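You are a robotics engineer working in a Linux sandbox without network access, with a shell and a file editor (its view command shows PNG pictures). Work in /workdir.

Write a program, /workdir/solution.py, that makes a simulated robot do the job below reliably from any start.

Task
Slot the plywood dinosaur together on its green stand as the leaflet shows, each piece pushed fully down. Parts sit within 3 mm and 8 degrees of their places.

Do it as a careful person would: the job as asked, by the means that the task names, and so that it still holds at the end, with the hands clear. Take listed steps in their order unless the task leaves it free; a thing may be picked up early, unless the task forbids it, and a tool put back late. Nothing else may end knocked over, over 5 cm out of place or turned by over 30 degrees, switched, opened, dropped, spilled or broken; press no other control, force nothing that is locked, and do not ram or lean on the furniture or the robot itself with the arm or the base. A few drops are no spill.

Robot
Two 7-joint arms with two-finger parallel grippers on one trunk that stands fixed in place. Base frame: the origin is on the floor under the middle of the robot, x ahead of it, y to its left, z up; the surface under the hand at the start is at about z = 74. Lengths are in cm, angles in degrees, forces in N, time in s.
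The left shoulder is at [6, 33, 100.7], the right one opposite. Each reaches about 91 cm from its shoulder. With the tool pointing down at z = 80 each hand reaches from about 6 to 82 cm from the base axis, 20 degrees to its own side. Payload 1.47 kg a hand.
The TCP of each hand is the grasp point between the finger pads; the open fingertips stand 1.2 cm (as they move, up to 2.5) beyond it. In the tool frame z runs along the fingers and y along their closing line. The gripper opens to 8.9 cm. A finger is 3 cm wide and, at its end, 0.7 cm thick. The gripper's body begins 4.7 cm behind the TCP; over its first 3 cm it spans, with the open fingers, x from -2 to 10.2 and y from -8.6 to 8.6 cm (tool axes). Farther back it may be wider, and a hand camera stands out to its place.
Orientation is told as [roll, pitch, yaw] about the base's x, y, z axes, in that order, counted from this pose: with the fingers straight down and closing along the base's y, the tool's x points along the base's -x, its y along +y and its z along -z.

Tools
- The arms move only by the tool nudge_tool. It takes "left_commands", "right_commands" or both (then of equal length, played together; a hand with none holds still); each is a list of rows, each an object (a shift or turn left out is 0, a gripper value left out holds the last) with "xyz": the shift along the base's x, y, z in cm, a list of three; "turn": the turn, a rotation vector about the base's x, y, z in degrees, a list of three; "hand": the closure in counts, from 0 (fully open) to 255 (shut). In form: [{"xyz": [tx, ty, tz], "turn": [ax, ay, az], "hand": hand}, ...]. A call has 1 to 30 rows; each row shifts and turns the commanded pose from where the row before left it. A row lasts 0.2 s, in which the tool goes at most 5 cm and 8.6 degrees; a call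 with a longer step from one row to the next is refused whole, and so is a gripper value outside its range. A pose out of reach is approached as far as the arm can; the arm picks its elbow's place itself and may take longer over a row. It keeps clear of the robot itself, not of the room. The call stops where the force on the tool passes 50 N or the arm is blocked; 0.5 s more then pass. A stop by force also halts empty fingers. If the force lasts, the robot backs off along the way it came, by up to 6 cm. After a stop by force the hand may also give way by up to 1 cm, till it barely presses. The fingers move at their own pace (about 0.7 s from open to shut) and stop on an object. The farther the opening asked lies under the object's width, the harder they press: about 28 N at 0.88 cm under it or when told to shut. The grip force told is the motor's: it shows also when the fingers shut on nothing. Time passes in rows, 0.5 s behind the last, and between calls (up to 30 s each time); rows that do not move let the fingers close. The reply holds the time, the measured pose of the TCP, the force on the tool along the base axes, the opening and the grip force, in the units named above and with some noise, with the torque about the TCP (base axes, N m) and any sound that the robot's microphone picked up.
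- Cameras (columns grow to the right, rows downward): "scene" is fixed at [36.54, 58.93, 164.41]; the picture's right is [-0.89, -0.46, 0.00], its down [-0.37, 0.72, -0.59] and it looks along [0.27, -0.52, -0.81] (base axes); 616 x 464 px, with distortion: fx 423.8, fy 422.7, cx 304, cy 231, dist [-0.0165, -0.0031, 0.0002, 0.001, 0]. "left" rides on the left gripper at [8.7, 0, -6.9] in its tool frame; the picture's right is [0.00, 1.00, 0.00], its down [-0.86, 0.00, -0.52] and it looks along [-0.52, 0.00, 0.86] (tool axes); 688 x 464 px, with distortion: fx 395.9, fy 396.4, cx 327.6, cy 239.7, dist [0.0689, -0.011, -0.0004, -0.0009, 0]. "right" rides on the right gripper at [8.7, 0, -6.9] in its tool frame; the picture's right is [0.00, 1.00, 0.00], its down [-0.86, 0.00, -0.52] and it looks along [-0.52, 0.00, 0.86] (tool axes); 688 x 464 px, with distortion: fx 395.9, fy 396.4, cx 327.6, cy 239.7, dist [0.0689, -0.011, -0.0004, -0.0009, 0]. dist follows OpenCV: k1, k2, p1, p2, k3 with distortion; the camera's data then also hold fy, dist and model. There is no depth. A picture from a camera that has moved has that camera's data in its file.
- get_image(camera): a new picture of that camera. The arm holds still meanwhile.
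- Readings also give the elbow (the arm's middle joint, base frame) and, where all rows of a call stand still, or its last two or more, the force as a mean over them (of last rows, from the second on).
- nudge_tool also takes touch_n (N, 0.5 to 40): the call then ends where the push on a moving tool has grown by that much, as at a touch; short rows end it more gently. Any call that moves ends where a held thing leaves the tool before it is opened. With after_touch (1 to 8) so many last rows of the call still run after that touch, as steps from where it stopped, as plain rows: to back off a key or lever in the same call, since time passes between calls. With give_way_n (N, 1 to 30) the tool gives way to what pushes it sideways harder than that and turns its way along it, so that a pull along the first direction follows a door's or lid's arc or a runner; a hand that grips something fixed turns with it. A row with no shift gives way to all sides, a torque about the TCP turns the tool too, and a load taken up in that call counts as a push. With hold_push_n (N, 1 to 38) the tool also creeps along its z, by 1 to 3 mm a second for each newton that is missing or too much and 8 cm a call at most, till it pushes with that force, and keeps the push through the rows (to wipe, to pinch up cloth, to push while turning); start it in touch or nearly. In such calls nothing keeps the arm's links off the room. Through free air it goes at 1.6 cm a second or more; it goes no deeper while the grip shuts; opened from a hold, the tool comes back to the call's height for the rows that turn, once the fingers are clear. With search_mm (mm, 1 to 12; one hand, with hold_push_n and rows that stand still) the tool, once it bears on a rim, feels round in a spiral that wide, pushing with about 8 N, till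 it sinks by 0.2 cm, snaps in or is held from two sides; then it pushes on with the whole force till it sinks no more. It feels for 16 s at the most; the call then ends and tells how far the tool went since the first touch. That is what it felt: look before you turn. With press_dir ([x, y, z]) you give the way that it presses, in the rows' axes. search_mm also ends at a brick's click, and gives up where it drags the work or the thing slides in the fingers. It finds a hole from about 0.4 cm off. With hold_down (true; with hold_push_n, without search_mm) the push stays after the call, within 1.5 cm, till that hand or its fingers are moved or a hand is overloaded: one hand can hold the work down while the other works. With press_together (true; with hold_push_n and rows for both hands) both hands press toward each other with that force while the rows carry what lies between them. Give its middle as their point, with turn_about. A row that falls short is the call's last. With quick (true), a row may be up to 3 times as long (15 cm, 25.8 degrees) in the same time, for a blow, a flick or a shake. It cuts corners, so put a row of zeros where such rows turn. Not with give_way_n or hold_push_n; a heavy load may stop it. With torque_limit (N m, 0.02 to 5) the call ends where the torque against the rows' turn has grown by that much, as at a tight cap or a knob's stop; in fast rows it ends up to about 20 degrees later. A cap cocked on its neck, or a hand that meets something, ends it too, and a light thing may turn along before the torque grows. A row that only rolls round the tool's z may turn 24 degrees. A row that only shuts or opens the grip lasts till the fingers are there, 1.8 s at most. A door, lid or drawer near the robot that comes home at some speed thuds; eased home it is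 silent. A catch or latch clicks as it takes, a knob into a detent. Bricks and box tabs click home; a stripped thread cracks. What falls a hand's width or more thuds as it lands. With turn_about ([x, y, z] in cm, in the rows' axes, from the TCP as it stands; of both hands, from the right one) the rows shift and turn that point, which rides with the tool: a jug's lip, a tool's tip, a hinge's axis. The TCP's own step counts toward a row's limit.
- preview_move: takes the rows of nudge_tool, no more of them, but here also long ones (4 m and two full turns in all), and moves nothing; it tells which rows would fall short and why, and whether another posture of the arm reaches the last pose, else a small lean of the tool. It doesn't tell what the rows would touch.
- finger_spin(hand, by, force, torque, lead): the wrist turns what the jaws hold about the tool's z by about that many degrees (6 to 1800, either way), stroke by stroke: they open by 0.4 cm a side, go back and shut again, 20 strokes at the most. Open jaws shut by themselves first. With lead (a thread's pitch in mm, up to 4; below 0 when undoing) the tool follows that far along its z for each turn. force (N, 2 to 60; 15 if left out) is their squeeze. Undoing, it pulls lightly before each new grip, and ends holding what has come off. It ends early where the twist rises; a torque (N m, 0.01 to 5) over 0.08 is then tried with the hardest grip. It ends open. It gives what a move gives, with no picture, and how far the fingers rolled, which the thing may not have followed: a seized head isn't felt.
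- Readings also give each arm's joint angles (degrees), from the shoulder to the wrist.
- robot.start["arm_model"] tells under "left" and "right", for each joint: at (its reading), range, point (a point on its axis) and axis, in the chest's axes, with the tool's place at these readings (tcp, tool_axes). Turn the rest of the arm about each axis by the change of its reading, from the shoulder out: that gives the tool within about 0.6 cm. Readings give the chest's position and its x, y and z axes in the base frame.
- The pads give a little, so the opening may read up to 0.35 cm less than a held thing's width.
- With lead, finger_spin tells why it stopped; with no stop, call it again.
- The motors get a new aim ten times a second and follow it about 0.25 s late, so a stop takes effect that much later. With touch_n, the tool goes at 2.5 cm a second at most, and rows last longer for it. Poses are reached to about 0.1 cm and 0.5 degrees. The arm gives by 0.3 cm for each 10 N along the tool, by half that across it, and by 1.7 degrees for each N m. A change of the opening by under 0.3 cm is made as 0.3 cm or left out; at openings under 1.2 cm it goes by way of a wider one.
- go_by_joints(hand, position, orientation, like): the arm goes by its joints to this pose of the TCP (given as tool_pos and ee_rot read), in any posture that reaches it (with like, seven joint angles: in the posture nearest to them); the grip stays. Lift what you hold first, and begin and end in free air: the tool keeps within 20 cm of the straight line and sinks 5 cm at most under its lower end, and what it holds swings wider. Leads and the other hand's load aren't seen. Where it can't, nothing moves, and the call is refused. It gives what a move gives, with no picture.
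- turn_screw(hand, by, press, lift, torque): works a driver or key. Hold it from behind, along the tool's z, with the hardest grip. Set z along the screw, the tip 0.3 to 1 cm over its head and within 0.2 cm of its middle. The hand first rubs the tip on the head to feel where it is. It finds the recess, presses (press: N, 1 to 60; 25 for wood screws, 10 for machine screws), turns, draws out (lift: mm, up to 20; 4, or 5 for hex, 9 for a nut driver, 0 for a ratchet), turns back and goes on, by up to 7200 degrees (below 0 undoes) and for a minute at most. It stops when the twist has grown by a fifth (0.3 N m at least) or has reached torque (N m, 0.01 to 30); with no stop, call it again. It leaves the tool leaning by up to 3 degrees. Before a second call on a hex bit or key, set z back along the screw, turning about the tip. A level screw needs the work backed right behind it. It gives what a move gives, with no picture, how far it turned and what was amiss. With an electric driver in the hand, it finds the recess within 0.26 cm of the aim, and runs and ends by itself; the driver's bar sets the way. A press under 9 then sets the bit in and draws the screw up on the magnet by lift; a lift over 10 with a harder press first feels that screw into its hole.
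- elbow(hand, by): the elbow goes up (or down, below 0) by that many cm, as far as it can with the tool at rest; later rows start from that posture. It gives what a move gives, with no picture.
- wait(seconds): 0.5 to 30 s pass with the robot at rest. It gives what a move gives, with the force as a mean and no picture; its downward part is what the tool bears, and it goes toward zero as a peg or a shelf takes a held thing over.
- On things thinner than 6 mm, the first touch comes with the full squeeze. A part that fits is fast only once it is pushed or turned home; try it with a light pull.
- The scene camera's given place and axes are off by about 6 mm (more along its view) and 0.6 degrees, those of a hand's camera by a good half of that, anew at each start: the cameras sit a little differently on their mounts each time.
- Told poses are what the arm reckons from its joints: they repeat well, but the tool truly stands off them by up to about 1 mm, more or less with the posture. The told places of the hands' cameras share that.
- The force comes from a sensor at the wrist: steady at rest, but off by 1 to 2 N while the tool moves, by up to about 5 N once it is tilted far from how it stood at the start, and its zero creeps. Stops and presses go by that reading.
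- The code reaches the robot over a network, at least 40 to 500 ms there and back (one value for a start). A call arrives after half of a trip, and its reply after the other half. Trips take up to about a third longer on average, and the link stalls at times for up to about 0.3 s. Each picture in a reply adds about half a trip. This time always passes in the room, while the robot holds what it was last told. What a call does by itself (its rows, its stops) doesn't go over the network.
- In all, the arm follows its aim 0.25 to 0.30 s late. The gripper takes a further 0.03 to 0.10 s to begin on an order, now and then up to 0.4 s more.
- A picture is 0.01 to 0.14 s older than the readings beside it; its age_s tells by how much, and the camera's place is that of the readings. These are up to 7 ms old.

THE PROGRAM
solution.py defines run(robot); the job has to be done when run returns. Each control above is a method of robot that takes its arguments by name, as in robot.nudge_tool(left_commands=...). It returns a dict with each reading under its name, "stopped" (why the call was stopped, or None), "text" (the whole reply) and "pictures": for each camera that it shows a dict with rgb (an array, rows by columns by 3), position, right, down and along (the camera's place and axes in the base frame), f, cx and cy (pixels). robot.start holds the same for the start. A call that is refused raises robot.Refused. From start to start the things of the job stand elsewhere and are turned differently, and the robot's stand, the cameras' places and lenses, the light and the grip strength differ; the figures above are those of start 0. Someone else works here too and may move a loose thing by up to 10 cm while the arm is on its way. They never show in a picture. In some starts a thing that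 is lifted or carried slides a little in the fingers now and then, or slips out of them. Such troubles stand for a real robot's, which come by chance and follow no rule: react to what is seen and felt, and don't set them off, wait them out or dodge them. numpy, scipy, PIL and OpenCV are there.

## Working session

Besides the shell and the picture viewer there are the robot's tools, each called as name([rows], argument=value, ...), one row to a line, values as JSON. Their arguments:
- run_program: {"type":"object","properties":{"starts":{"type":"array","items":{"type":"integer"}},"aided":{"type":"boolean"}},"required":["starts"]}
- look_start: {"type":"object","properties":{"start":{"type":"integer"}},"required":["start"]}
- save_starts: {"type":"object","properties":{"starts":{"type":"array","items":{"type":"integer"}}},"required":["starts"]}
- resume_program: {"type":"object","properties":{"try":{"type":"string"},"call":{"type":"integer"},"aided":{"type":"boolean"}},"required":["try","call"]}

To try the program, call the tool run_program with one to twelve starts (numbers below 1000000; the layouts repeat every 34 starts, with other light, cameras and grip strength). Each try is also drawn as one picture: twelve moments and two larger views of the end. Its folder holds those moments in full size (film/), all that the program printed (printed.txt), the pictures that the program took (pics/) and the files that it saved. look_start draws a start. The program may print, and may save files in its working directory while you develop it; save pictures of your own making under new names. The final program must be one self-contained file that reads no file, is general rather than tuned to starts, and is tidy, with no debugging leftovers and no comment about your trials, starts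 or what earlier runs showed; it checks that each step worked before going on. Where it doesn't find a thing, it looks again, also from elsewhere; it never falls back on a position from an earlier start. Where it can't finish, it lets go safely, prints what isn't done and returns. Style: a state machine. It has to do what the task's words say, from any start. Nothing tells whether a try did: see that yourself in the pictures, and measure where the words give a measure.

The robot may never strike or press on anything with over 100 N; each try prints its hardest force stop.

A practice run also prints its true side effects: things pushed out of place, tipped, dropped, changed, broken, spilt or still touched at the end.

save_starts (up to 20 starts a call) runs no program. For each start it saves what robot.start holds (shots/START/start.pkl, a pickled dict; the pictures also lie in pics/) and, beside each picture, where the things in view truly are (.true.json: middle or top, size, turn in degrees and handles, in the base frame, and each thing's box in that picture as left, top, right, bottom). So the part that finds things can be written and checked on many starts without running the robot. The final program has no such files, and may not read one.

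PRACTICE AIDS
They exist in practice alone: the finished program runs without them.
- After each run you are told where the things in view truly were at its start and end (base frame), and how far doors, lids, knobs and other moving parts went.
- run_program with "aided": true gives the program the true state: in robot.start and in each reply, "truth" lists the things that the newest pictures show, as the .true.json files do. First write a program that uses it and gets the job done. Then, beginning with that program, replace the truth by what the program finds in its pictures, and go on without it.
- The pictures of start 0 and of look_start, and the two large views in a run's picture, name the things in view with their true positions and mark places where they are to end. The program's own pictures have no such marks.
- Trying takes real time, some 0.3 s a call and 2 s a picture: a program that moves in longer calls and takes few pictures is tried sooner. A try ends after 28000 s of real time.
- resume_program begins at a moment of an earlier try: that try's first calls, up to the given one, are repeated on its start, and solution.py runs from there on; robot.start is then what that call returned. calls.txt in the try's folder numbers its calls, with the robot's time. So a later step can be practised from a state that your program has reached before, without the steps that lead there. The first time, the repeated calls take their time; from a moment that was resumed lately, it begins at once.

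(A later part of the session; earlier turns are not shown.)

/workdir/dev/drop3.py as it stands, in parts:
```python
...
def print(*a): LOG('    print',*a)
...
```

run_program(starts=[534,535,536,537,538,539,540,541,542,543,544,545])

```text
start 534: the program ran to its end; ended at 780 s after 462 calls; force stops 0; side effects: none; picture: runs/056_start534/film.png
truly, at the start (base frame, cm): dinosaur stand middle [67.6, 9.4, 75.3], turned 120.0 degrees; dinosaur backbone middle [45.9, 8.5, 78.8], turned -89.0 degrees; front legs piece middle [58.7, 42.4, 82.1], turned -94.0 degrees; hind legs piece middle [61.7, -21.1, 82.2], turned -98.0 degrees; dinosaur rib middle [58.2, 35.4, 79.6], turned -94.0 degrees; dinosaur rib middle [58.9, 45.9, 80.3], turned -94.0 degrees; dinosaur rib middle [60.7, -28.0, 80.7], turned -98.0 degrees; dinosaur rib middle [62.7, -14.1, 80.5], turned -98.0 degrees; dinosaur rib middle [58.4, 38.9, 80.0], turned -94.0 degrees; dinosaur rib middle [60.2, -31.5, 79.1], turned -98.0 degrees; dinosaur rib middle [59.5, 52.8, 78.6], turned -94.0 degrees; dinosaur rib middle [62.2, -17.6, 78.1], turned -98.0 degrees; neck frill middle [61.2, -24.5, 79.0], turned -98.0 degrees; horns piece middle [59.1, 49.3, 78.8], turned -94.0 degrees; grooved batten middle [45.9, 8.4, 75.1], turned -89.0 degrees; slotted parts block middle [61.4, -22.8, 75.1], turned -98.0 degrees
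truly, at the end (base frame, cm): dinosaur stand middle [67.6, 9.4, 75.3], turned 120.0 degrees; dinosaur backbone middle [67.7, 9.3, 87.2], turned 121.0 degrees; front legs piece middle [71.0, 3.7, 82.1], turned -60.0 degrees; hind legs piece middle [63.9, 15.8, 82.2], turned -60.0 degrees; dinosaur rib middle [72.4, 1.3, 86.9], turned -60.0 degrees; dinosaur rib middle [69.5, 6.1, 87.7], turned -59.0 degrees; dinosaur rib middle [68.1, 8.6, 87.8], turned -60.0 degrees; dinosaur rib middle [66.7, 10.9, 87.8], turned -59.0 degrees; dinosaur rib middle [65.3, 13.4, 88.1], turned -60.0 degrees; dinosaur rib middle [62.4, 18.2, 87.1], turned -59.0 degrees; dinosaur rib middle [61.0, 20.6, 86.1], turned -60.0 degrees; dinosaur rib middle [59.6, 23.0, 85.2], turned -59.0 degrees; neck frill middle [73.8, -1.1, 88.6], turned -59.0 degrees; horns piece middle [75.3, -3.5, 88.0], turned 121.0 degrees; slotted parts block middle [58.8, 44.1, 75.1], turned -94.0 degrees
All pieces are mounted.

start 535: the program ran to its end; ended at 722 s after 433 calls; force stops 0; side effects: none; picture: runs/056_start535/film.png
truly, at the start (base frame, cm): dinosaur stand middle [57.9, 26.4, 75.3], turned -95.0 degrees; dinosaur backbone middle [34.9, 29.9, 78.8], turned -92.0 degrees; front legs piece middle [62.6, 56.2, 82.1], turned -104.0 degrees; hind legs piece middle [60.5, -3.2, 82.2], turned -57.0 degrees; dinosaur rib middle [60.9, 49.4, 79.6], turned -104.0 degrees; dinosaur rib middle [63.4, 59.6, 80.3], turned -104.0 degrees; dinosaur rib middle [64.4, -9.0, 80.7], turned -57.0 degrees; dinosaur rib middle [56.7, 2.6, 80.5], turned -57.0 degrees; dinosaur rib middle [61.7, 52.8, 80.0], turned -104.0 degrees; dinosaur rib middle [66.3, -12.0, 79.1], turned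 -57.0 degrees; dinosaur rib middle [65.1, 66.4, 78.6], turned -104.0 degrees; dinosaur rib middle [58.6, -0.3, 78.1], turned -57.0 degrees; neck frill middle [62.4, -6.1, 79.0], turned -57.0 degrees; horns piece middle [64.2, 63.0, 78.8], turned -104.0 degrees; grooved batten middle [34.9, 29.8, 75.1], turned -92.0 degrees; slotted parts block middle [61.5, -4.7, 75.1], turned -57.0 degrees
truly, at the end (base frame, cm): dinosaur stand middle [57.9, 26.4, 75.3], turned -95.0 degrees; dinosaur backbone middle [58.0, 26.5, 87.2], turned -95.0 degrees; front legs piece middle [58.5, 33.0, 82.1], turned -95.0 degrees; hind legs piece middle [57.3, 19.0, 82.2], turned -95.0 degrees; dinosaur rib middle [58.8, 35.8, 86.9], turned -95.0 degrees; dinosaur rib middle [58.3, 30.2, 87.7], turned -95.0 degrees; dinosaur rib middle [58.1, 27.4, 87.8], turned -95.0 degrees; dinosaur rib middle [57.8, 24.6, 87.8], turned -95.0 degrees; dinosaur rib middle [57.6, 21.8, 88.1], turned -95.0 degrees; dinosaur rib middle [57.1, 16.2, 87.1], turned -95.0 degrees; dinosaur rib middle [56.8, 13.4, 86.1], turned -95.0 degrees; dinosaur rib middle [56.6, 10.7, 85.2], turned -95.0 degrees; neck frill middle [59.1, 38.6, 88.6], turned -95.0 degrees; horns piece middle [59.3, 41.3, 88.0], turned -95.0 degrees; slotted parts block middle [63.0, 57.9, 75.1], turned -104.0 degrees
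All pieces are mounted.

start 536: the program ran to its end; ended at 997 s after 532 calls; force stops 0; side effects: none; picture: runs/056_start536/film.png
truly, at the start (base frame, cm): dinosaur stand middle [62.0, 20.5, 75.3], turned -99.0 degrees; dinosaur backbone middle [47.0, 19.9, 78.8], turned -90.0 degrees; front legs piece middle [61.5, 53.6, 82.1], turned -110.0 degrees; hind legs piece middle [65.8, -9.8, 82.2], turned -72.0 degrees; dinosaur rib middle [59.1, 47.1, 79.6], turned -110.0 degrees; dinosaur rib middle [62.7, 56.9, 80.3], turned -110.0 degrees; dinosaur rib middle [67.9, -16.4, 80.7], turned -72.0 degrees; dinosaur rib middle [63.6, -3.1, 80.5], turned -72.0 degrees; dinosaur rib middle [60.3, 50.4, 80.0], turned -110.0 degrees; dinosaur rib middle [69.0, -19.8, 79.1], turned -72.0 degrees; dinosaur rib middle [65.1, 63.5, 78.6], turned -110.0 degrees; dinosaur rib middle [64.7, -6.4, 78.1], turned -72.0 degrees; neck frill middle [66.8, -13.1, 79.0], turned -72.0 degrees; horns piece middle [63.9, 60.2, 78.8], turned -110.0 degrees; grooved batten middle [47.0, 19.7, 75.1], turned -90.0 degrees; slotted parts block middle [66.3, -11.4, 75.1], turned -72.0 degrees
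truly, at the end (base frame, cm): dinosaur stand middle [62.0, 20.5, 75.3], turned -99.0 degrees; dinosaur backbone middle [62.0, 20.7, 87.2], turned -99.0 degrees; front legs piece middle [62.9, 27.1, 82.1], turned -99.0 degrees; hind legs piece middle [60.9, 13.2, 82.2], turned -99.0 degrees; dinosaur rib middle [63.4, 29.8, 86.9], turned -99.0 degrees; dinosaur rib middle [62.5, 24.3, 87.7], turned -99.0 degrees; dinosaur rib middle [62.1, 21.5, 87.8], turned 81.0 degrees; dinosaur rib middle [61.7, 18.8, 87.8], turned -99.0 degrees; dinosaur rib middle [61.3, 16.0, 88.1], turned -99.0 degrees; dinosaur rib middle [60.4, 10.4, 87.1], turned -99.0 degrees; dinosaur rib middle [60.0, 7.7, 86.1], turned -99.0 degrees; dinosaur rib middle [59.6, 4.9, 85.2], turned -99.0 degrees; neck frill middle [63.8, 32.6, 88.6], turned -99.0 degrees; horns piece middle [64.2, 35.4, 88.0], turned -99.0 degrees; slotted parts block middle [62.1, 55.3, 75.1], turned -110.0 degrees
Setback: the piece slipped out of the left hand.
All pieces are mounted.

start 537: the program ran to its end; ended at 1092 s after 671 calls; force stops 0; side effects: none; picture: runs/056_start537/film.png
truly, at the start (base frame, cm): dinosaur stand middle [71.6, 23.9, 75.3], turned -100.0 degrees; dinosaur backbone middle [52.2, 33.6, 78.8], turned -91.0 degrees; front legs piece middle [69.1, 54.9, 82.1], turned -102.0 degrees; hind legs piece middle [68.8, -7.0, 82.2], turned -58.0 degrees; dinosaur rib middle [67.7, 48.0, 79.6], turned -102.0 degrees; dinosaur rib middle [69.8, 58.3, 80.3], turned -102.0 degrees; dinosaur rib middle [72.5, -12.9, 80.7], turned -58.0 degrees; dinosaur rib middle [65.1, -1.0, 80.5], turned -58.0 degrees; dinosaur rib middle [68.4, 51.4, 80.0], turned -102.0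 degrees; dinosaur rib middle [74.4, -15.9, 79.1], turned -58.0 degrees; dinosaur rib middle [71.2, 65.2, 78.6], turned -102.0 degrees; dinosaur rib middle [67.0, -4.0, 78.1], turned -58.0 degrees; neck frill middle [70.7, -10.0, 79.0], turned -58.0 degrees; horns piece middle [70.4, 61.7, 78.8], turned -102.0 degrees; grooved batten middle [52.2, 33.4, 75.1], turned -91.0 degrees; slotted parts block middle [69.7, -8.5, 75.1], turned -58.0 degrees
truly, at the end (base frame, cm): dinosaur stand middle [71.7, 23.9, 75.3], turned -100.0 degrees; dinosaur backbone middle [71.7, 24.0, 87.2], turned -100.0 degrees; front legs piece middle [72.8, 30.3, 82.1], turned -100.0 degrees; hind legs piece middle [70.4, 16.6, 82.2], turned -100.0 degrees; dinosaur rib middle [73.3, 33.1, 86.9], turned -100.0 degrees; dinosaur rib middle [72.3, 27.6, 87.7], turned -100.0 degrees; dinosaur rib middle [71.8, 24.9, 87.8], turned 80.0 degrees; dinosaur rib middle [71.3, 22.1, 87.8], turned -100.0 degrees; dinosaur rib middle [70.9, 19.3, 88.1], turned -100.0 degrees; dinosaur rib middle [69.9, 13.8, 87.1], turned -100.0 degrees; dinosaur rib middle [69.4, 11.0, 86.1], turned -100.0 degrees; dinosaur rib middle [68.9, 8.3, 85.2], turned -100.0 degrees; neck frill middle [73.8, 35.9, 88.6], turned -100.0 degrees; horns piece middle [74.2, 38.6, 88.0], turned -100.0 degrees; slotted parts block middle [69.4, 56.6, 75.1], turned -102.0 degrees; grooved batten middle [52.1, 33.4, 75.1], turned -91.0 degrees
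Setback: the piece slipped out of the left hand.
All pieces are mounted.

start 538: the program ran to its end; ended at 667 s after 424 calls; force stops 0; side effects: none; picture: runs/056_start538/film.png
truly, at the start (base frame, cm): dinosaur stand middle [55.8, 26.0, 75.3], turned -81.0 degrees; dinosaur backbone middle [37.3, 36.2, 78.8], turned -89.0 degrees; front legs piece middle [53.2, 56.3, 82.1], turned -119.0 degrees; hind legs piece middle [54.2, -4.0, 82.2], turned -84.0 degrees; dinosaur rib middle [49.8, 50.2, 79.6], turned -119.0 degrees; dinosaur rib middle [54.9, 59.4, 80.3], turned -119.0 degrees; dinosaur rib middle [54.9, -11.0, 80.7], turned -84.0 degrees; dinosaur rib middle [53.4, 2.9, 80.5], turned -84.0 degrees; dinosaur rib middle [51.5, 53.3, 80.0], turned -119.0 degrees; dinosaur rib middle [55.3, -14.5, 79.1], turned -84.0 degrees; dinosaur rib middle [58.2, 65.5, 78.6], turned -119.0 degrees; dinosaur rib middle [53.8, -0.5, 78.1], turned -84.0 degrees; neck frill middle [54.5, -7.5, 79.0], turned -84.0 degrees; horns piece middle [56.5, 62.5, 78.8], turned -119.0 degrees; grooved batten middle [37.3, 36.1, 75.1], turned -89.0 degrees; dinosaur leaflet middle [79.9, 19.9, 87.3], turned -83.0 degrees
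truly, at the end (base frame, cm): dinosaur stand middle [55.8, 26.0, 75.3], turned -81.0 degrees; dinosaur backbone middle [55.8, 26.1, 87.2], turned -82.0 degrees; front legs piece middle [54.9, 32.5, 82.1], turned -81.0 degrees; hind legs piece middle [56.9, 18.6, 82.2], turned -81.0 degrees; dinosaur rib middle [54.5, 35.3, 86.9], turned -82.0 degrees; dinosaur rib middle [55.3, 29.7, 87.7], turned -82.0 degrees; dinosaur rib middle [55.7, 27.0, 87.8], turned -81.0 degrees; dinosaur rib middle [56.1, 24.2, 87.8], turned -81.0 degrees; dinosaur rib middle [56.5, 21.4, 88.1], turned -81.0 degrees; dinosaur rib middle [57.4, 15.9, 87.1], turned -81.0 degrees; dinosaur rib middle [57.8, 13.1, 86.1], turned -81.0 degrees; dinosaur rib middle [58.2, 10.4, 85.2], turned -82.0 degrees; neck frill middle [54.1, 38.0, 88.6], turned -81.0 degrees; horns piece middle [53.6, 40.8, 88.0], turned -83.0 degrees; slotted parts block middle [54.0, 57.9, 75.1], turned -119.0 degrees; grooved batten middle [37.2, 36.1, 75.1], turned -89.0 degrees
All pieces are mounted.

start 539: the program ran to its end; ended at 1033 s after 537 calls; force stops 0; side effects: none; picture: runs/056_start539/film.png
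truly, at the start (base frame, cm): dinosaur stand middle [65.8, 30.1, 75.3], turned -98.0 degrees; dinosaur backbone middle [44.8, 26.8, 78.8], turned -93.0 degrees; front legs piece middle [64.8, 63.6, 82.1], turned -99.0 degrees; hind legs piece middle [65.6, 0.8, 82.2], turned -78.0 degrees; dinosaur rib middle [63.6, 56.7, 79.6], turned -99.0 degrees; dinosaur rib middle [65.4, 67.0, 80.3], turned -99.0 degrees; dinosaur rib middle [67.0, -6.0, 80.7], turned -78.0 degrees; dinosaur rib middle [64.2, 7.7, 80.5], turned -78.0 degrees; dinosaur rib middle [64.2, 60.1, 80.0], turned -99.0 degrees; dinosaur rib middle [67.7, -9.5, 79.1], turned -78.0 degrees; dinosaur rib middle [66.5, 73.9, 78.6], turned -99.0 degrees; dinosaur rib middle [64.9, 4.3, 78.1], turned -78.0 degrees; neck frill middle [66.3, -2.6, 79.0], turned -78.0 degrees; horns piece middle [65.9, 70.5, 78.8], turned -99.0 degrees; grooved batten middle [44.8, 26.6, 75.1], turned -93.0 degrees; slotted parts block middle [66.0, -0.9, 75.1], turned -78.0 degrees
truly, at the end (base frame, cm): dinosaur stand middle [65.8, 30.1, 75.3], turned -98.0 degrees; dinosaur backbone middle [65.9, 30.3, 87.2], turned -98.0 degrees; front legs piece middle [66.7, 36.7, 82.1], turned -98.0 degrees; hind legs piece middle [64.9, 22.8, 82.2], turned -98.0 degrees; dinosaur rib middle [67.1, 39.5, 86.9], turned -97.0 degrees; dinosaur rib middle [66.4, 33.9, 87.7], turned -98.0 degrees; dinosaur rib middle [66.0, 31.1, 87.8], turned -98.0 degrees; dinosaur rib middle [65.6, 28.3, 87.8], turned -98.0 degrees; dinosaur rib middle [65.3, 25.6, 88.1], turned -98.0 degrees; dinosaur rib middle [64.5, 20.0, 87.1], turned -97.0 degrees; dinosaur rib middle [64.2, 17.2, 86.1], turned -98.0 degrees; dinosaur rib middle [63.8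, 14.5, 85.2], turned -98.0 degrees; neck frill middle [67.5, 42.2, 88.6], turned -98.0 degrees; horns piece middle [67.8, 45.0, 88.0], turned -98.0 degrees; slotted parts block middle [65.1, 65.3, 75.1], turned -99.0 degrees
Setback: the piece slipped out of the left hand.
All pieces are mounted.

start 540: the program ran to its end; ended at 652 s after 419 calls; force stops 0; side effects: none; picture: runs/056_start540/film.png
truly, at the start (base frame, cm): dinosaur stand middle [64.3, 20.5, 75.3], turned -85.0 degrees; dinosaur backbone middle [42.9, 17.9, 78.8], turned -90.0 degrees; front legs piece middle [56.2, 53.2, 82.1], turned -71.0 degrees; hind legs piece middle [56.6, -11.3, 82.2], turned -97.0 degrees; dinosaur rib middle [58.5, 46.5, 79.6], turned -71.0 degrees; dinosaur rib middle [55.0, 56.5, 80.3], turned -71.0 degrees; dinosaur rib middle [55.8, -18.3, 80.7], turned -97.0 degrees; dinosaur rib middle [57.4, -4.4, 80.5], turned -97.0 degrees; dinosaur rib middle [57.3, 49.8, 80.0], turned -71.0 degrees; dinosaur rib middle [55.4, -21.8, 79.1], turned -97.0 degrees; dinosaur rib middle [52.7, 63.1, 78.6], turned -71.0 degrees; dinosaur rib middle [57.0, -7.9, 78.1], turned -97.0 degrees; neck frill middle [56.2, -14.8, 79.0], turned -97.0 degrees; horns piece middle [53.8, 59.7, 78.8], turned -71.0 degrees; grooved batten middle [42.9, 17.7, 75.1], turned -90.0 degrees; slotted parts block middle [56.4, -13.1, 75.1], turned -97.0 degrees
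truly, at the end (base frame, cm): dinosaur stand middle [64.3, 20.5, 75.3], turned -85.0 degrees; dinosaur backbone middle [64.2, 20.7, 87.2], turned -85.0 degrees; front legs piece middle [63.7, 27.1, 82.1], turned -85.0 degrees; hind legs piece middle [64.9, 13.2, 82.2], turned -85.0 degrees; dinosaur rib middle [63.4, 29.9, 86.9], turned -85.0 degrees; dinosaur rib middle [63.9, 24.3, 87.7], turned -85.0 degrees; dinosaur rib middle [64.2, 21.5, 87.8], turned -85.0 degrees; dinosaur rib middle [64.4, 18.8, 87.8], turned -85.0 degrees; dinosaur rib middle [64.7, 16.0, 88.1], turned -85.0 degrees; dinosaur rib middle [65.2, 10.4, 87.1], turned -85.0 degrees; dinosaur rib middle [65.4, 7.6, 86.1], turned -85.0 degrees; dinosaur rib middle [65.7, 4.8, 85.2], turned -85.0 degrees; neck frill middle [63.2, 32.7, 88.6], turned -85.0 degrees; horns piece middle [62.9, 35.5, 88.0], turned -85.0 degrees; slotted parts block middle [55.6, 54.8, 75.1], turned -71.0 degrees
All pieces are mounted.

start 541: the program ran to its end; ended at 776 s after 450 calls; force stops 0; side effects: none; picture: runs/056_start541/film.png
truly, at the start (base frame, cm): dinosaur stand middle [72.4, 31.5, 75.3], turned -87.0 degrees; dinosaur backbone middle [51.1, 22.8, 78.8], turned -88.0 degrees; front legs piece middle [66.0, 61.3, 82.1], turned -85.0 degrees; hind legs piece middle [68.8, -1.3, 82.2], turned -82.0 degrees; dinosaur rib middle [66.6, 54.4, 79.6], turned -85.0 degrees; dinosaur rib middle [65.7, 64.8, 80.3], turned -85.0 degrees; dinosaur rib middle [69.8, -8.2, 80.7], turned -82.0 degrees; dinosaur rib middle [67.9, 5.6, 80.5], turned -82.0 degrees; dinosaur rib middle [66.3, 57.8, 80.0], turned -85.0 degrees; dinosaur rib middle [70.2, -11.7, 79.1], turned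 -82.0 degrees; dinosaur rib middle [65.1, 71.8, 78.6], turned -85.0 degrees; dinosaur rib middle [68.4, 2.2, 78.1], turned -82.0 degrees; neck frill middle [69.3, -4.8, 79.0], turned -82.0 degrees; horns piece middle [65.3, 68.3, 78.8], turned -85.0 degrees; grooved batten middle [51.1, 22.7, 75.1], turned -88.0 degrees
truly, at the end (base frame, cm): dinosaur stand middle [72.4, 31.5, 75.3], turned -87.0 degrees; dinosaur backbone middle [72.4, 31.6, 87.2], turned -88.0 degrees; front legs piece middle [72.1, 38.0, 82.1], turned -87.0 degrees; hind legs piece middle [72.7, 24.1, 82.2], turned -87.0 degrees; dinosaur rib middle [72.0, 40.8, 86.9], turned -88.0 degrees; dinosaur rib middle [72.2, 35.2, 87.7], turned -88.0 degrees; dinosaur rib middle [72.3, 32.5, 87.8], turned -88.0 degrees; dinosaur rib middle [72.5, 29.6, 87.8], turned -88.0 degrees; dinosaur rib middle [72.6, 26.9, 88.1], turned -88.0 degrees; dinosaur rib middle [72.8, 21.3, 87.1], turned 93.0 degrees; dinosaur rib middle [72.9, 18.5, 86.1], turned -88.0 degrees; dinosaur rib middle [73.0, 15.6, 85.2], turned -88.0 degrees; neck frill middle [71.9, 43.6, 88.6], turned -87.0 degrees; horns piece middle [71.8, 46.4, 88.0], turned -88.0 degrees; slotted parts block middle [65.9, 63.1, 75.1], turned -85.0 degrees
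All pieces are mounted.

start 542: the program ran to its end; ended at 824 s after 519 calls; force stops 0; side effects: none; picture: runs/056_start542/film.png
truly, at the start (base frame, cm): dinosaur stand middle [70.7, 19.6, 75.3], turned -104.0 degrees; dinosaur backbone middle [47.7, 17.1, 78.8], turned -100.0 degrees; front legs piece middle [69.7, 50.6, 82.1], turned -111.0 degrees; hind legs piece middle [72.5, -11.8, 82.2], turned -76.0 degrees; dinosaur rib middle [67.2, 44.1, 79.6], turned -111.0 degrees; dinosaur rib middle [70.9, 53.9, 80.3], turned -111.0 degrees; dinosaur rib middle [74.3, -18.6, 80.7], turned -76.0 degrees; dinosaur rib middle [70.8, -5.0, 80.5], turned -76.0 degrees; dinosaur rib middle [68.4, 47.4, 80.0], turned -111.0 degrees; dinosaur rib middle [75.1, -22.0, 79.1], turned -76.0 degrees; dinosaur rib middle [73.4, 60.5, 78.6], turned -111.0 degrees; dinosaur rib middle [71.7, -8.4, 78.1], turned -76.0 degrees; neck frill middle [73.4, -15.2, 79.0], turned -76.0 degrees; horns piece middle [72.1, 57.2, 78.8], turned -111.0 degrees; grooved batten middle [47.7, 17.0, 75.1], turned -100.0 degrees
truly, at the end (base frame, cm): dinosaur stand middle [70.8, 19.6, 75.3], turned -104.0 degrees; dinosaur backbone middle [70.8, 19.8, 87.2], turned -104.0 degrees; front legs piece middle [72.4, 26.0, 82.1], turned -104.0 degrees; hind legs piece middle [68.9, 12.5, 82.2], turned -104.0 degrees; dinosaur rib middle [73.1, 28.8, 86.9], turned -104.0 degrees; dinosaur rib middle [71.7, 23.3, 87.7], turned -104.0 degrees; dinosaur rib middle [71.0, 20.6, 87.8], turned 76.0 degrees; dinosaur rib middle [70.3, 17.9, 87.8], turned -104.0 degrees; dinosaur rib middle [69.6, 15.2, 88.1], turned -104.0 degrees; dinosaur rib middle [68.2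, 9.8, 87.1], turned 75.0 degrees; dinosaur rib middle [67.5, 7.1, 86.1], turned -104.0 degrees; dinosaur rib middle [66.8, 4.3, 85.2], turned -104.0 degrees; neck frill middle [73.8, 31.5, 88.6], turned 76.0 degrees; horns piece middle [74.5, 34.2, 88.0], turned -104.0 degrees; slotted parts block middle [70.3, 52.3, 75.1], turned -111.0 degrees
All pieces are mounted.

start 543: the program ran to its end; ended at 810 s after 497 calls; force stops 0; side effects: none; picture: runs/056_start543/film.png
truly, at the start (base frame, cm): dinosaur stand middle [66.1, 10.1, 75.3], turned -87.0 degrees; dinosaur backbone middle [47.0, 5.9, 78.8], turned -84.0 degrees; front legs piece middle [68.9, 40.3, 82.1], turned -84.0 degrees; hind legs piece middle [68.4, -19.4, 82.2], turned -90.0 degrees; dinosaur rib middle [69.5, 33.4, 79.6], turned -84.0 degrees; dinosaur rib middle [68.5, 43.8, 80.3], turned -84.0 degrees; dinosaur rib middle [68.4, -26.4, 80.7], turned -90.0 degrees; dinosaur rib middle [68.5, -12.4, 80.5], turned -90.0 degrees; dinosaur rib middle [69.2, 36.9, 80.0], turned -84.0 degrees; dinosaur rib middle [68.4, -29.9, 79.1], turned -90.0 degrees; dinosaur rib middle [67.8, 50.8, 78.6], turned -84.0 degrees; dinosaur rib middle [68.4, -15.9, 78.1], turned -90.0 degrees; neck frill middle [68.4, -22.9, 79.0], turned -90.0 degrees; horns piece middle [68.1, 47.3, 78.8], turned -84.0 degrees; grooved batten middle [47.0, 5.7, 75.1], turned -84.0 degrees; slotted parts block middle [68.4, -21.2, 75.1], turned -90.0 degrees
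truly, at the end (base frame, cm): dinosaur stand middle [66.1, 10.1, 75.3], turned -87.0 degrees; dinosaur backbone middle [66.1, 10.3, 87.2], turned -87.0 degrees; front legs piece middle [65.8, 16.7, 82.1], turned -87.0 degrees; hind legs piece middle [66.4, 2.7, 82.2], turned -87.0 degrees; dinosaur rib middle [65.7, 19.5, 86.9], turned -87.0 degrees; dinosaur rib middle [65.9, 13.9, 87.7], turned -87.0 degrees; dinosaur rib middle [66.1, 11.1, 87.8], turned -87.0 degrees; dinosaur rib middle [66.2, 8.3, 87.8], turned -88.0 degrees; dinosaur rib middle [66.3, 5.5, 88.1], turned -87.0 degrees; dinosaur rib middle [66.6, -0.1, 87.1], turned -87.0 degrees; dinosaur rib middle [66.7, -2.9, 86.1], turned -87.0 degrees; dinosaur rib middle [66.8, -5.7, 85.2], turned -87.0 degrees; neck frill middle [65.5, 22.3, 88.6], turned 93.0 degrees; horns piece middle [65.4, 25.1, 88.0], turned -87.0 degrees; slotted parts block middle [68.7, 42.1, 75.1], turned -84.0 degrees
All pieces are mounted.

start 544: the program ran to its end; ended at 637 s after 419 calls; force stops 0; side effects: none; picture: runs/056_start544/film.png
truly, at the start (base frame, cm): dinosaur stand middle [60.6, 9.5, 75.3], turned -74.0 degrees; dinosaur backbone middle [40.7, 18.1, 78.8], turned -85.0 degrees; front legs piece middle [63.0, 38.9, 82.1], turned -103.0 degrees; hind legs piece middle [63.4, -22.6, 82.2], turned -70.0 degrees; dinosaur rib middle [61.4, 32.1, 79.6], turned -103.0 degrees; dinosaur rib middle [63.8, 42.3, 80.3], turned -103.0 degrees; dinosaur rib middle [65.8, -29.2, 80.7], turned -70.0 degrees; dinosaur rib middle [61.0, -16.0, 80.5], turned -70.0 degrees; dinosaur rib middle [62.2, 35.5, 80.0], turned -103.0 degrees; dinosaur rib middle [67.0, -32.5, 79.1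], turned -70.0 degrees; dinosaur rib middle [65.4, 49.1, 78.6], turned -103.0 degrees; dinosaur rib middle [62.2, -19.3, 78.1], turned -70.0 degrees; neck frill middle [64.6, -25.9, 79.0], turned -70.0 degrees; horns piece middle [64.5, 45.7, 78.8], turned -103.0 degrees; grooved batten middle [40.7, 18.0, 75.1], turned -85.0 degrees
truly, at the end (base frame, cm): dinosaur stand middle [60.6, 9.5, 75.3], turned -74.0 degrees; dinosaur backbone middle [60.5, 9.7, 87.2], turned -74.0 degrees; front legs piece middle [58.8, 15.9, 82.1], turned -74.0 degrees; hind legs piece middle [62.6, 2.4, 82.2], turned -74.0 degrees; dinosaur rib middle [58.0, 18.6, 86.9], turned -74.0 degrees; dinosaur rib middle [59.5, 13.2, 87.7], turned -74.0 degrees; dinosaur rib middle [60.3, 10.5, 87.8], turned -74.0 degrees; dinosaur rib middle [61.1, 7.8, 87.8], turned -74.0 degrees; dinosaur rib middle [61.8, 5.1, 88.1], turned -74.0 degrees; dinosaur rib middle [63.3, -0.3, 87.1], turned -75.0 degrees; dinosaur rib middle [64.1, -3.0, 86.1], turned -74.0 degrees; dinosaur rib middle [64.8, -5.7, 85.2], turned -74.0 degrees; neck frill middle [57.3, 21.3, 88.6], turned -74.0 degrees; horns piece middle [56.5, 24.0, 88.0], turned -74.0 degrees; slotted parts block middle [63.4, 40.6, 75.1], turned -103.0 degrees
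All pieces are mounted.

start 545: the program ran to its end; ended at 706 s after 453 calls; force stops 0; side effects: none; picture: runs/056_start545/film.png
truly, at the start (base frame, cm): dinosaur stand middle [64.2, 30.4, 75.3], turned -100.0 degrees; dinosaur backbone middle [45.6, 43.0, 78.8], turned -83.0 degrees; front legs piece middle [66.5, 61.9, 82.1], turned -74.0 degrees; hind legs piece middle [67.1, -1.6, 82.2], turned -100.0 degrees; dinosaur rib middle [68.4, 55.2, 79.6], turned -74.0 degrees; dinosaur rib middle [65.5, 65.3, 80.3], turned -74.0 degrees; dinosaur rib middle [65.8, -8.5, 80.7], turned -100.0 degrees; dinosaur rib middle [68.3, 5.3, 80.5], turned -100.0 degrees; dinosaur rib middle [67.4, 58.6, 80.0], turned -74.0 degrees; dinosaur rib middle [65.2, -11.9, 79.1], turned -100.0 degrees; dinosaur rib middle [63.6, 72.0, 78.6], turned -74.0 degrees; dinosaur rib middle [67.7, 1.9, 78.1], turned -100.0 degrees; neck frill middle [66.5, -5.0, 79.0], turned -100.0 degrees; horns piece middle [64.5, 68.6, 78.8], turned -74.0 degrees; grooved batten middle [45.6, 42.9, 75.1], turned -83.0 degrees
truly, at the end (base frame, cm): dinosaur stand middle [64.2, 30.4, 75.3], turned -100.0 degrees; dinosaur backbone middle [64.3, 30.5, 87.2], turned -100.0 degrees; front legs piece middle [65.4, 36.9, 82.1], turned -100.0 degrees; hind legs piece middle [63.0, 23.1, 82.2], turned -100.0 degrees; dinosaur rib middle [65.9, 39.6, 86.9], turned -100.0 degrees; dinosaur rib middle [64.9, 34.1, 87.7], turned -101.0 degrees; dinosaur rib middle [64.4, 31.4, 87.8], turned -100.0 degrees; dinosaur rib middle [63.9, 28.6, 87.8], turned -100.0 degrees; dinosaur rib middle [63.4, 25.8, 88.1], turned -100.0 degrees; dinosaur rib middle [62.5, 20.3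, 87.1], turned -100.0 degrees; dinosaur rib middle [62.0, 17.6, 86.1], turned -100.0 degrees; dinosaur rib middle [61.5, 14.8, 85.2], turned -100.0 degrees; neck frill middle [66.4, 42.4, 88.6], turned -100.0 degrees; horns piece middle [66.8, 45.1, 88.0], turned -100.0 degrees; grooved batten middle [45.6, 42.9, 75.1], turned -83.0 degrees; slotted parts block middle [66.0, 63.6, 75.1], turned -74.0 degrees
All pieces are mounted.
```

```bash
cd /workdir; export OMP_NUM_THREADS=1 OPENBLAS_NUM_THREADS=1; python3 - <<'P'
import runpy,numpy as np,cv2
g=runpy.run_path('/workdir/solution.py'); P={p.name:p for p in g['make_pieces']()}
order=['backbone','front legs','hind legs']+[c+' rib' for c in 'red orange yellow green teal blue purple pink'.split()]+['frill','horns']
Z=[87.2,82.1,82.2,86.9,87.7,87.8,87.8,88.1,87.1,86.1,85.2,88.6,88.0]
D={534:'120 67.6 9.4 67.7 9.3 71 3.7 63.9 15.8 72.4 1.3 69.5 6.1 68.1 8.6 66.7 10.9 65.3 13.4 62.4 18.2 61 20.6 59.6 23 73.8 -1.1 75.3 -3.5',
535:'-95 57.9 26.4 58 26.5 58.5 33 57.3 19 58.8 35.8 58.3 30.2 58.1 27.4 57.8 24.6 57.6 21.8 57.1 16.2 56.8 13.4 56.6 10.7 59.1 38.6 59.3 41.3',
536:'-99 62 20.5 62 20.7 62.9 27.1 60.9 13.2 63.4 29.8 62.5 24.3 62.1 21.5 61.7 18.8 61.3 16 60.4 10.4 60 7.7 59.6 4.9 63.8 32.6 64.2 35.4',
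537:'-100 71.7 23.9 71.7 24 72.8 30.3 70.4 16.6 73.3 33.1 72.3 27.6 71.8 24.9 71.3 22.1 70.9 19.3 69.9 13.8 69.4 11 68.9 8.3 73.8 35.9 74.2 38.6',
538:'-81 55.8 26 55.8 26.1 54.9 32.5 56.9 18.6 54.5 35.3 55.3 29.7 55.7 27 56.1 24.2 56.5 21.4 57.4 15.9 57.8 13.1 58.2 10.4 54.1 38 53.6 40.8',
539:'-98 65.8 30.1 65.9 30.3 66.7 36.7 64.9 22.8 67.1 39.5 66.4 33.9 66 31.1 65.6 28.3 65.3 25.6 64.5 20 64.2 17.2 63.8 14.5 67.5 42.2 67.8 45',
540:'-85 64.3 20.5 64.2 20.7 63.7 27.1 64.9 13.2 63.4 29.9 63.9 24.3 64.2 21.5 64.4 18.8 64.7 16 65.2 10.4 65.4 7.6 65.7 4.8 63.2 32.7 62.9 35.5',
541:'-87 72.4 31.5 72.4 31.6 72.1 38 72.7 24.1 72 40.8 72.2 35.2 72.3 32.5 72.5 29.6 72.6 26.9 72.8 21.3 72.9 18.5 73 15.6 71.9 43.6 71.8 46.4',
542:'-104 70.8 19.6 70.8 19.8 72.4 26 68.9 12.5 73.1 28.8 71.7 23.3 71 20.6 70.3 17.9 69.6 15.2 68.2 9.8 67.5 7.1 66.8 4.3 73.8 31.5 74.5 34.2',
543:'-87 66.1 10.1 66.1 10.3 65.8 16.7 66.4 2.7 65.7 19.5 65.9 13.9 66.1 11.1 66.2 8.3 66.3 5.5 66.6 -.1 66.7 -2.9 66.8 -5.7 65.5 22.3 65.4 25.1',
544:'-74 60.6 9.5 60.5 9.7 58.8 15.9 62.6 2.4 58 18.6 59.5 13.2 60.3 10.5 61.1 7.8 61.8 5.1 63.3 -.3 64.1 -3 64.8 -5.7 57.3 21.3 56.5 24',
545:'-100 64.2 30.4 64.3 30.5 65.4 36.9 63 23.1 65.9 39.6 64.9 34.1 64.4 31.4 63.9 28.6 63.4 25.8 62.5 20.3 62 17.6 61.5 14.8 66.4 42.4 66.8 45.1'}
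for k,s in D.items():
    v=np.array(s.split(),float); S=g['shift'](v[1],v[2],74)@g['turn']('z',v[0])
    e=[np.linalg.norm(g['apply'](S@P[n].goal,P[n].shape.middle)-(*xy,z)) for n,xy,z in zip(order,v[3:].reshape(-1,2),Z)]
    print(k,round(10*max(e),1),end=' mm; ')
cv2.imwrite('/tmp/slips.jpg',np.vstack([cv2.imread(f'runs/056_start{s}/film.png')[:600] for s in(536,537,539)]))
P
echo; md5sum solution.py keep/solution_v10.py; awk 'length>128' solution.py | wc -l
```

```text
534 2.2 mm; 535 2.3 mm; 536 1.7 mm; 537 2.2 mm; 538 2.2 mm; 539 2.1 mm; 540 1.4 mm; 541 2.6 mm; 542 1.9 mm; 543 1.4 mm; 544 1.6 mm; 545 2.2 mm; 
8f678d84dece9fc5db97c1f9bf11e3a6  solution.py
8f678d84dece9fc5db97c1f9bf11e3a6  keep/solution_v10.py
0
```

View /tmp/slips.jpg

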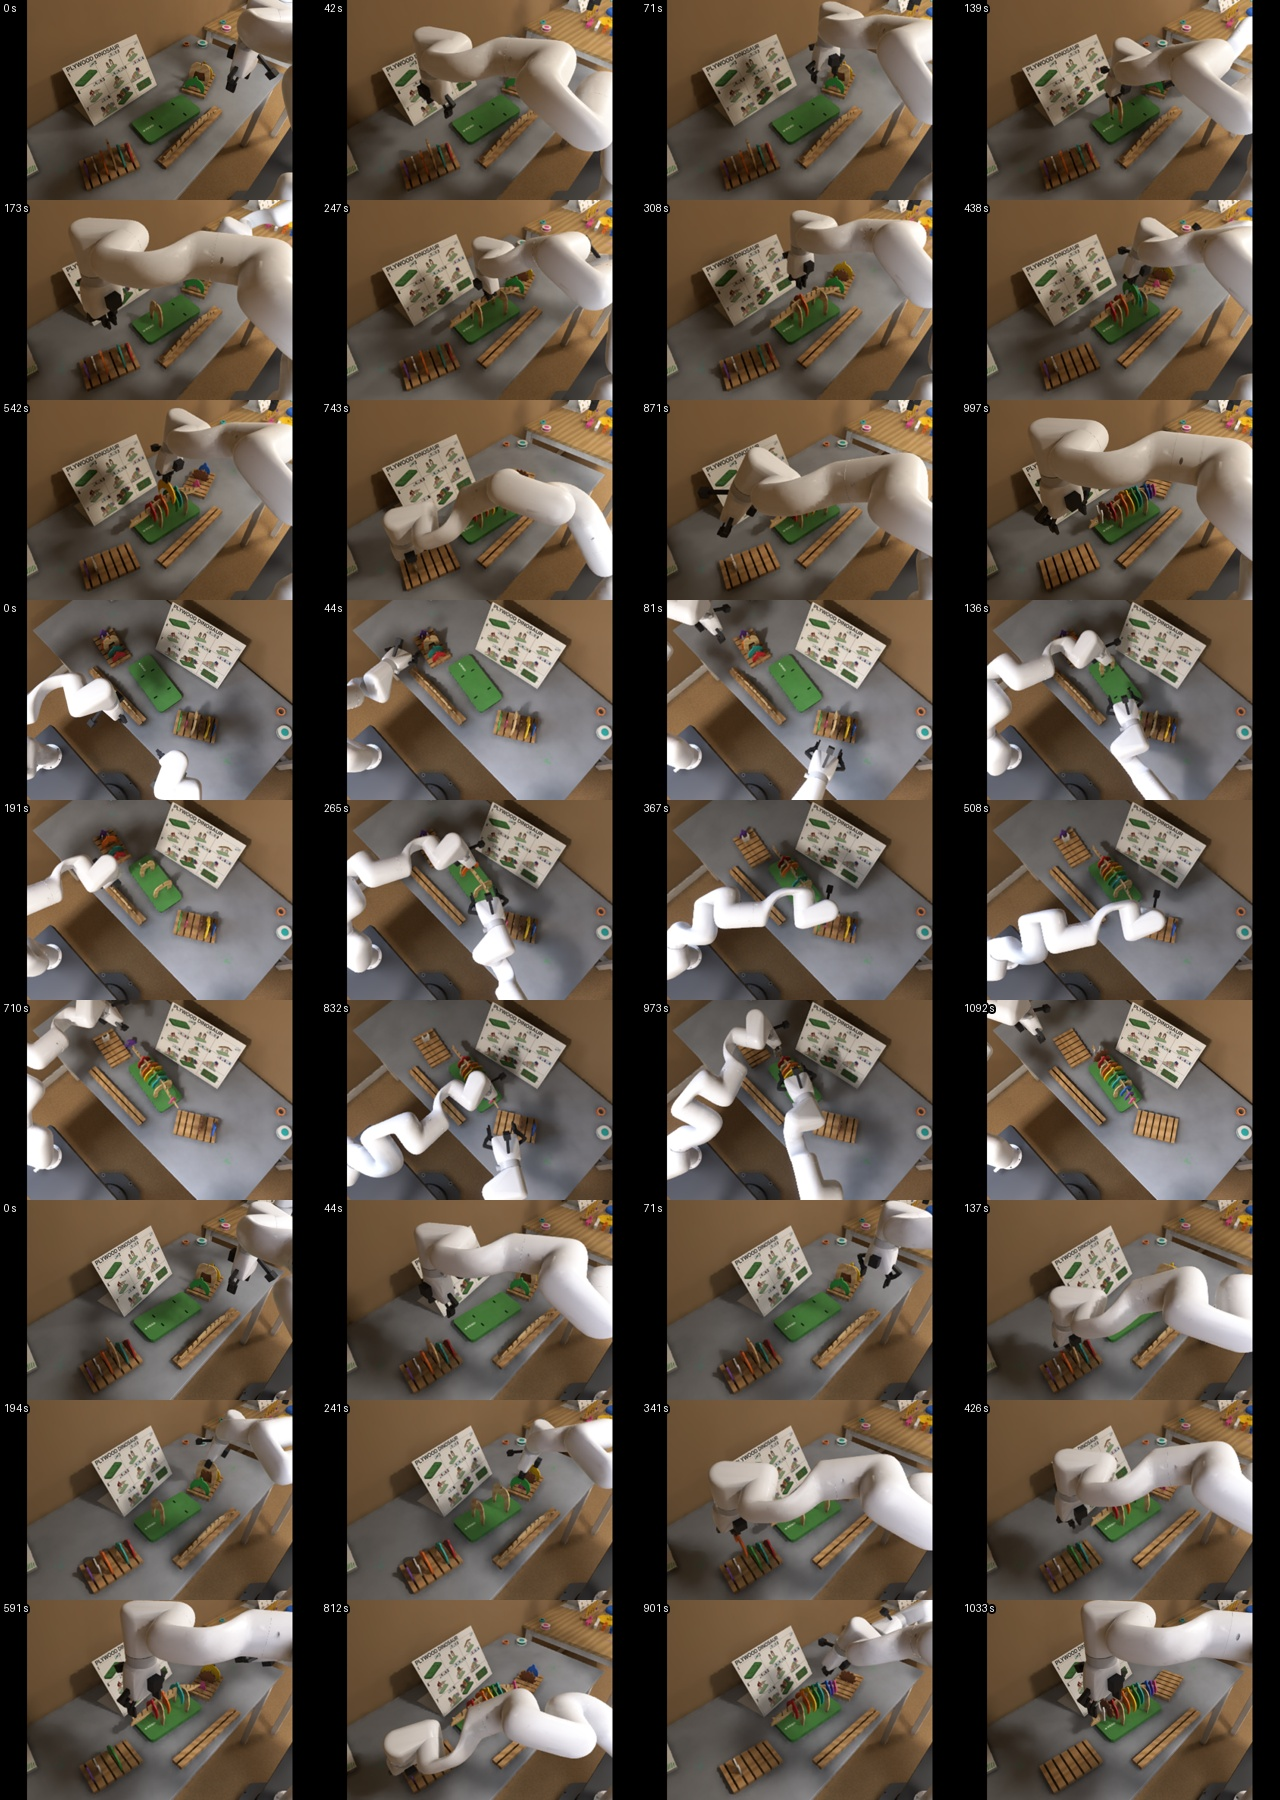

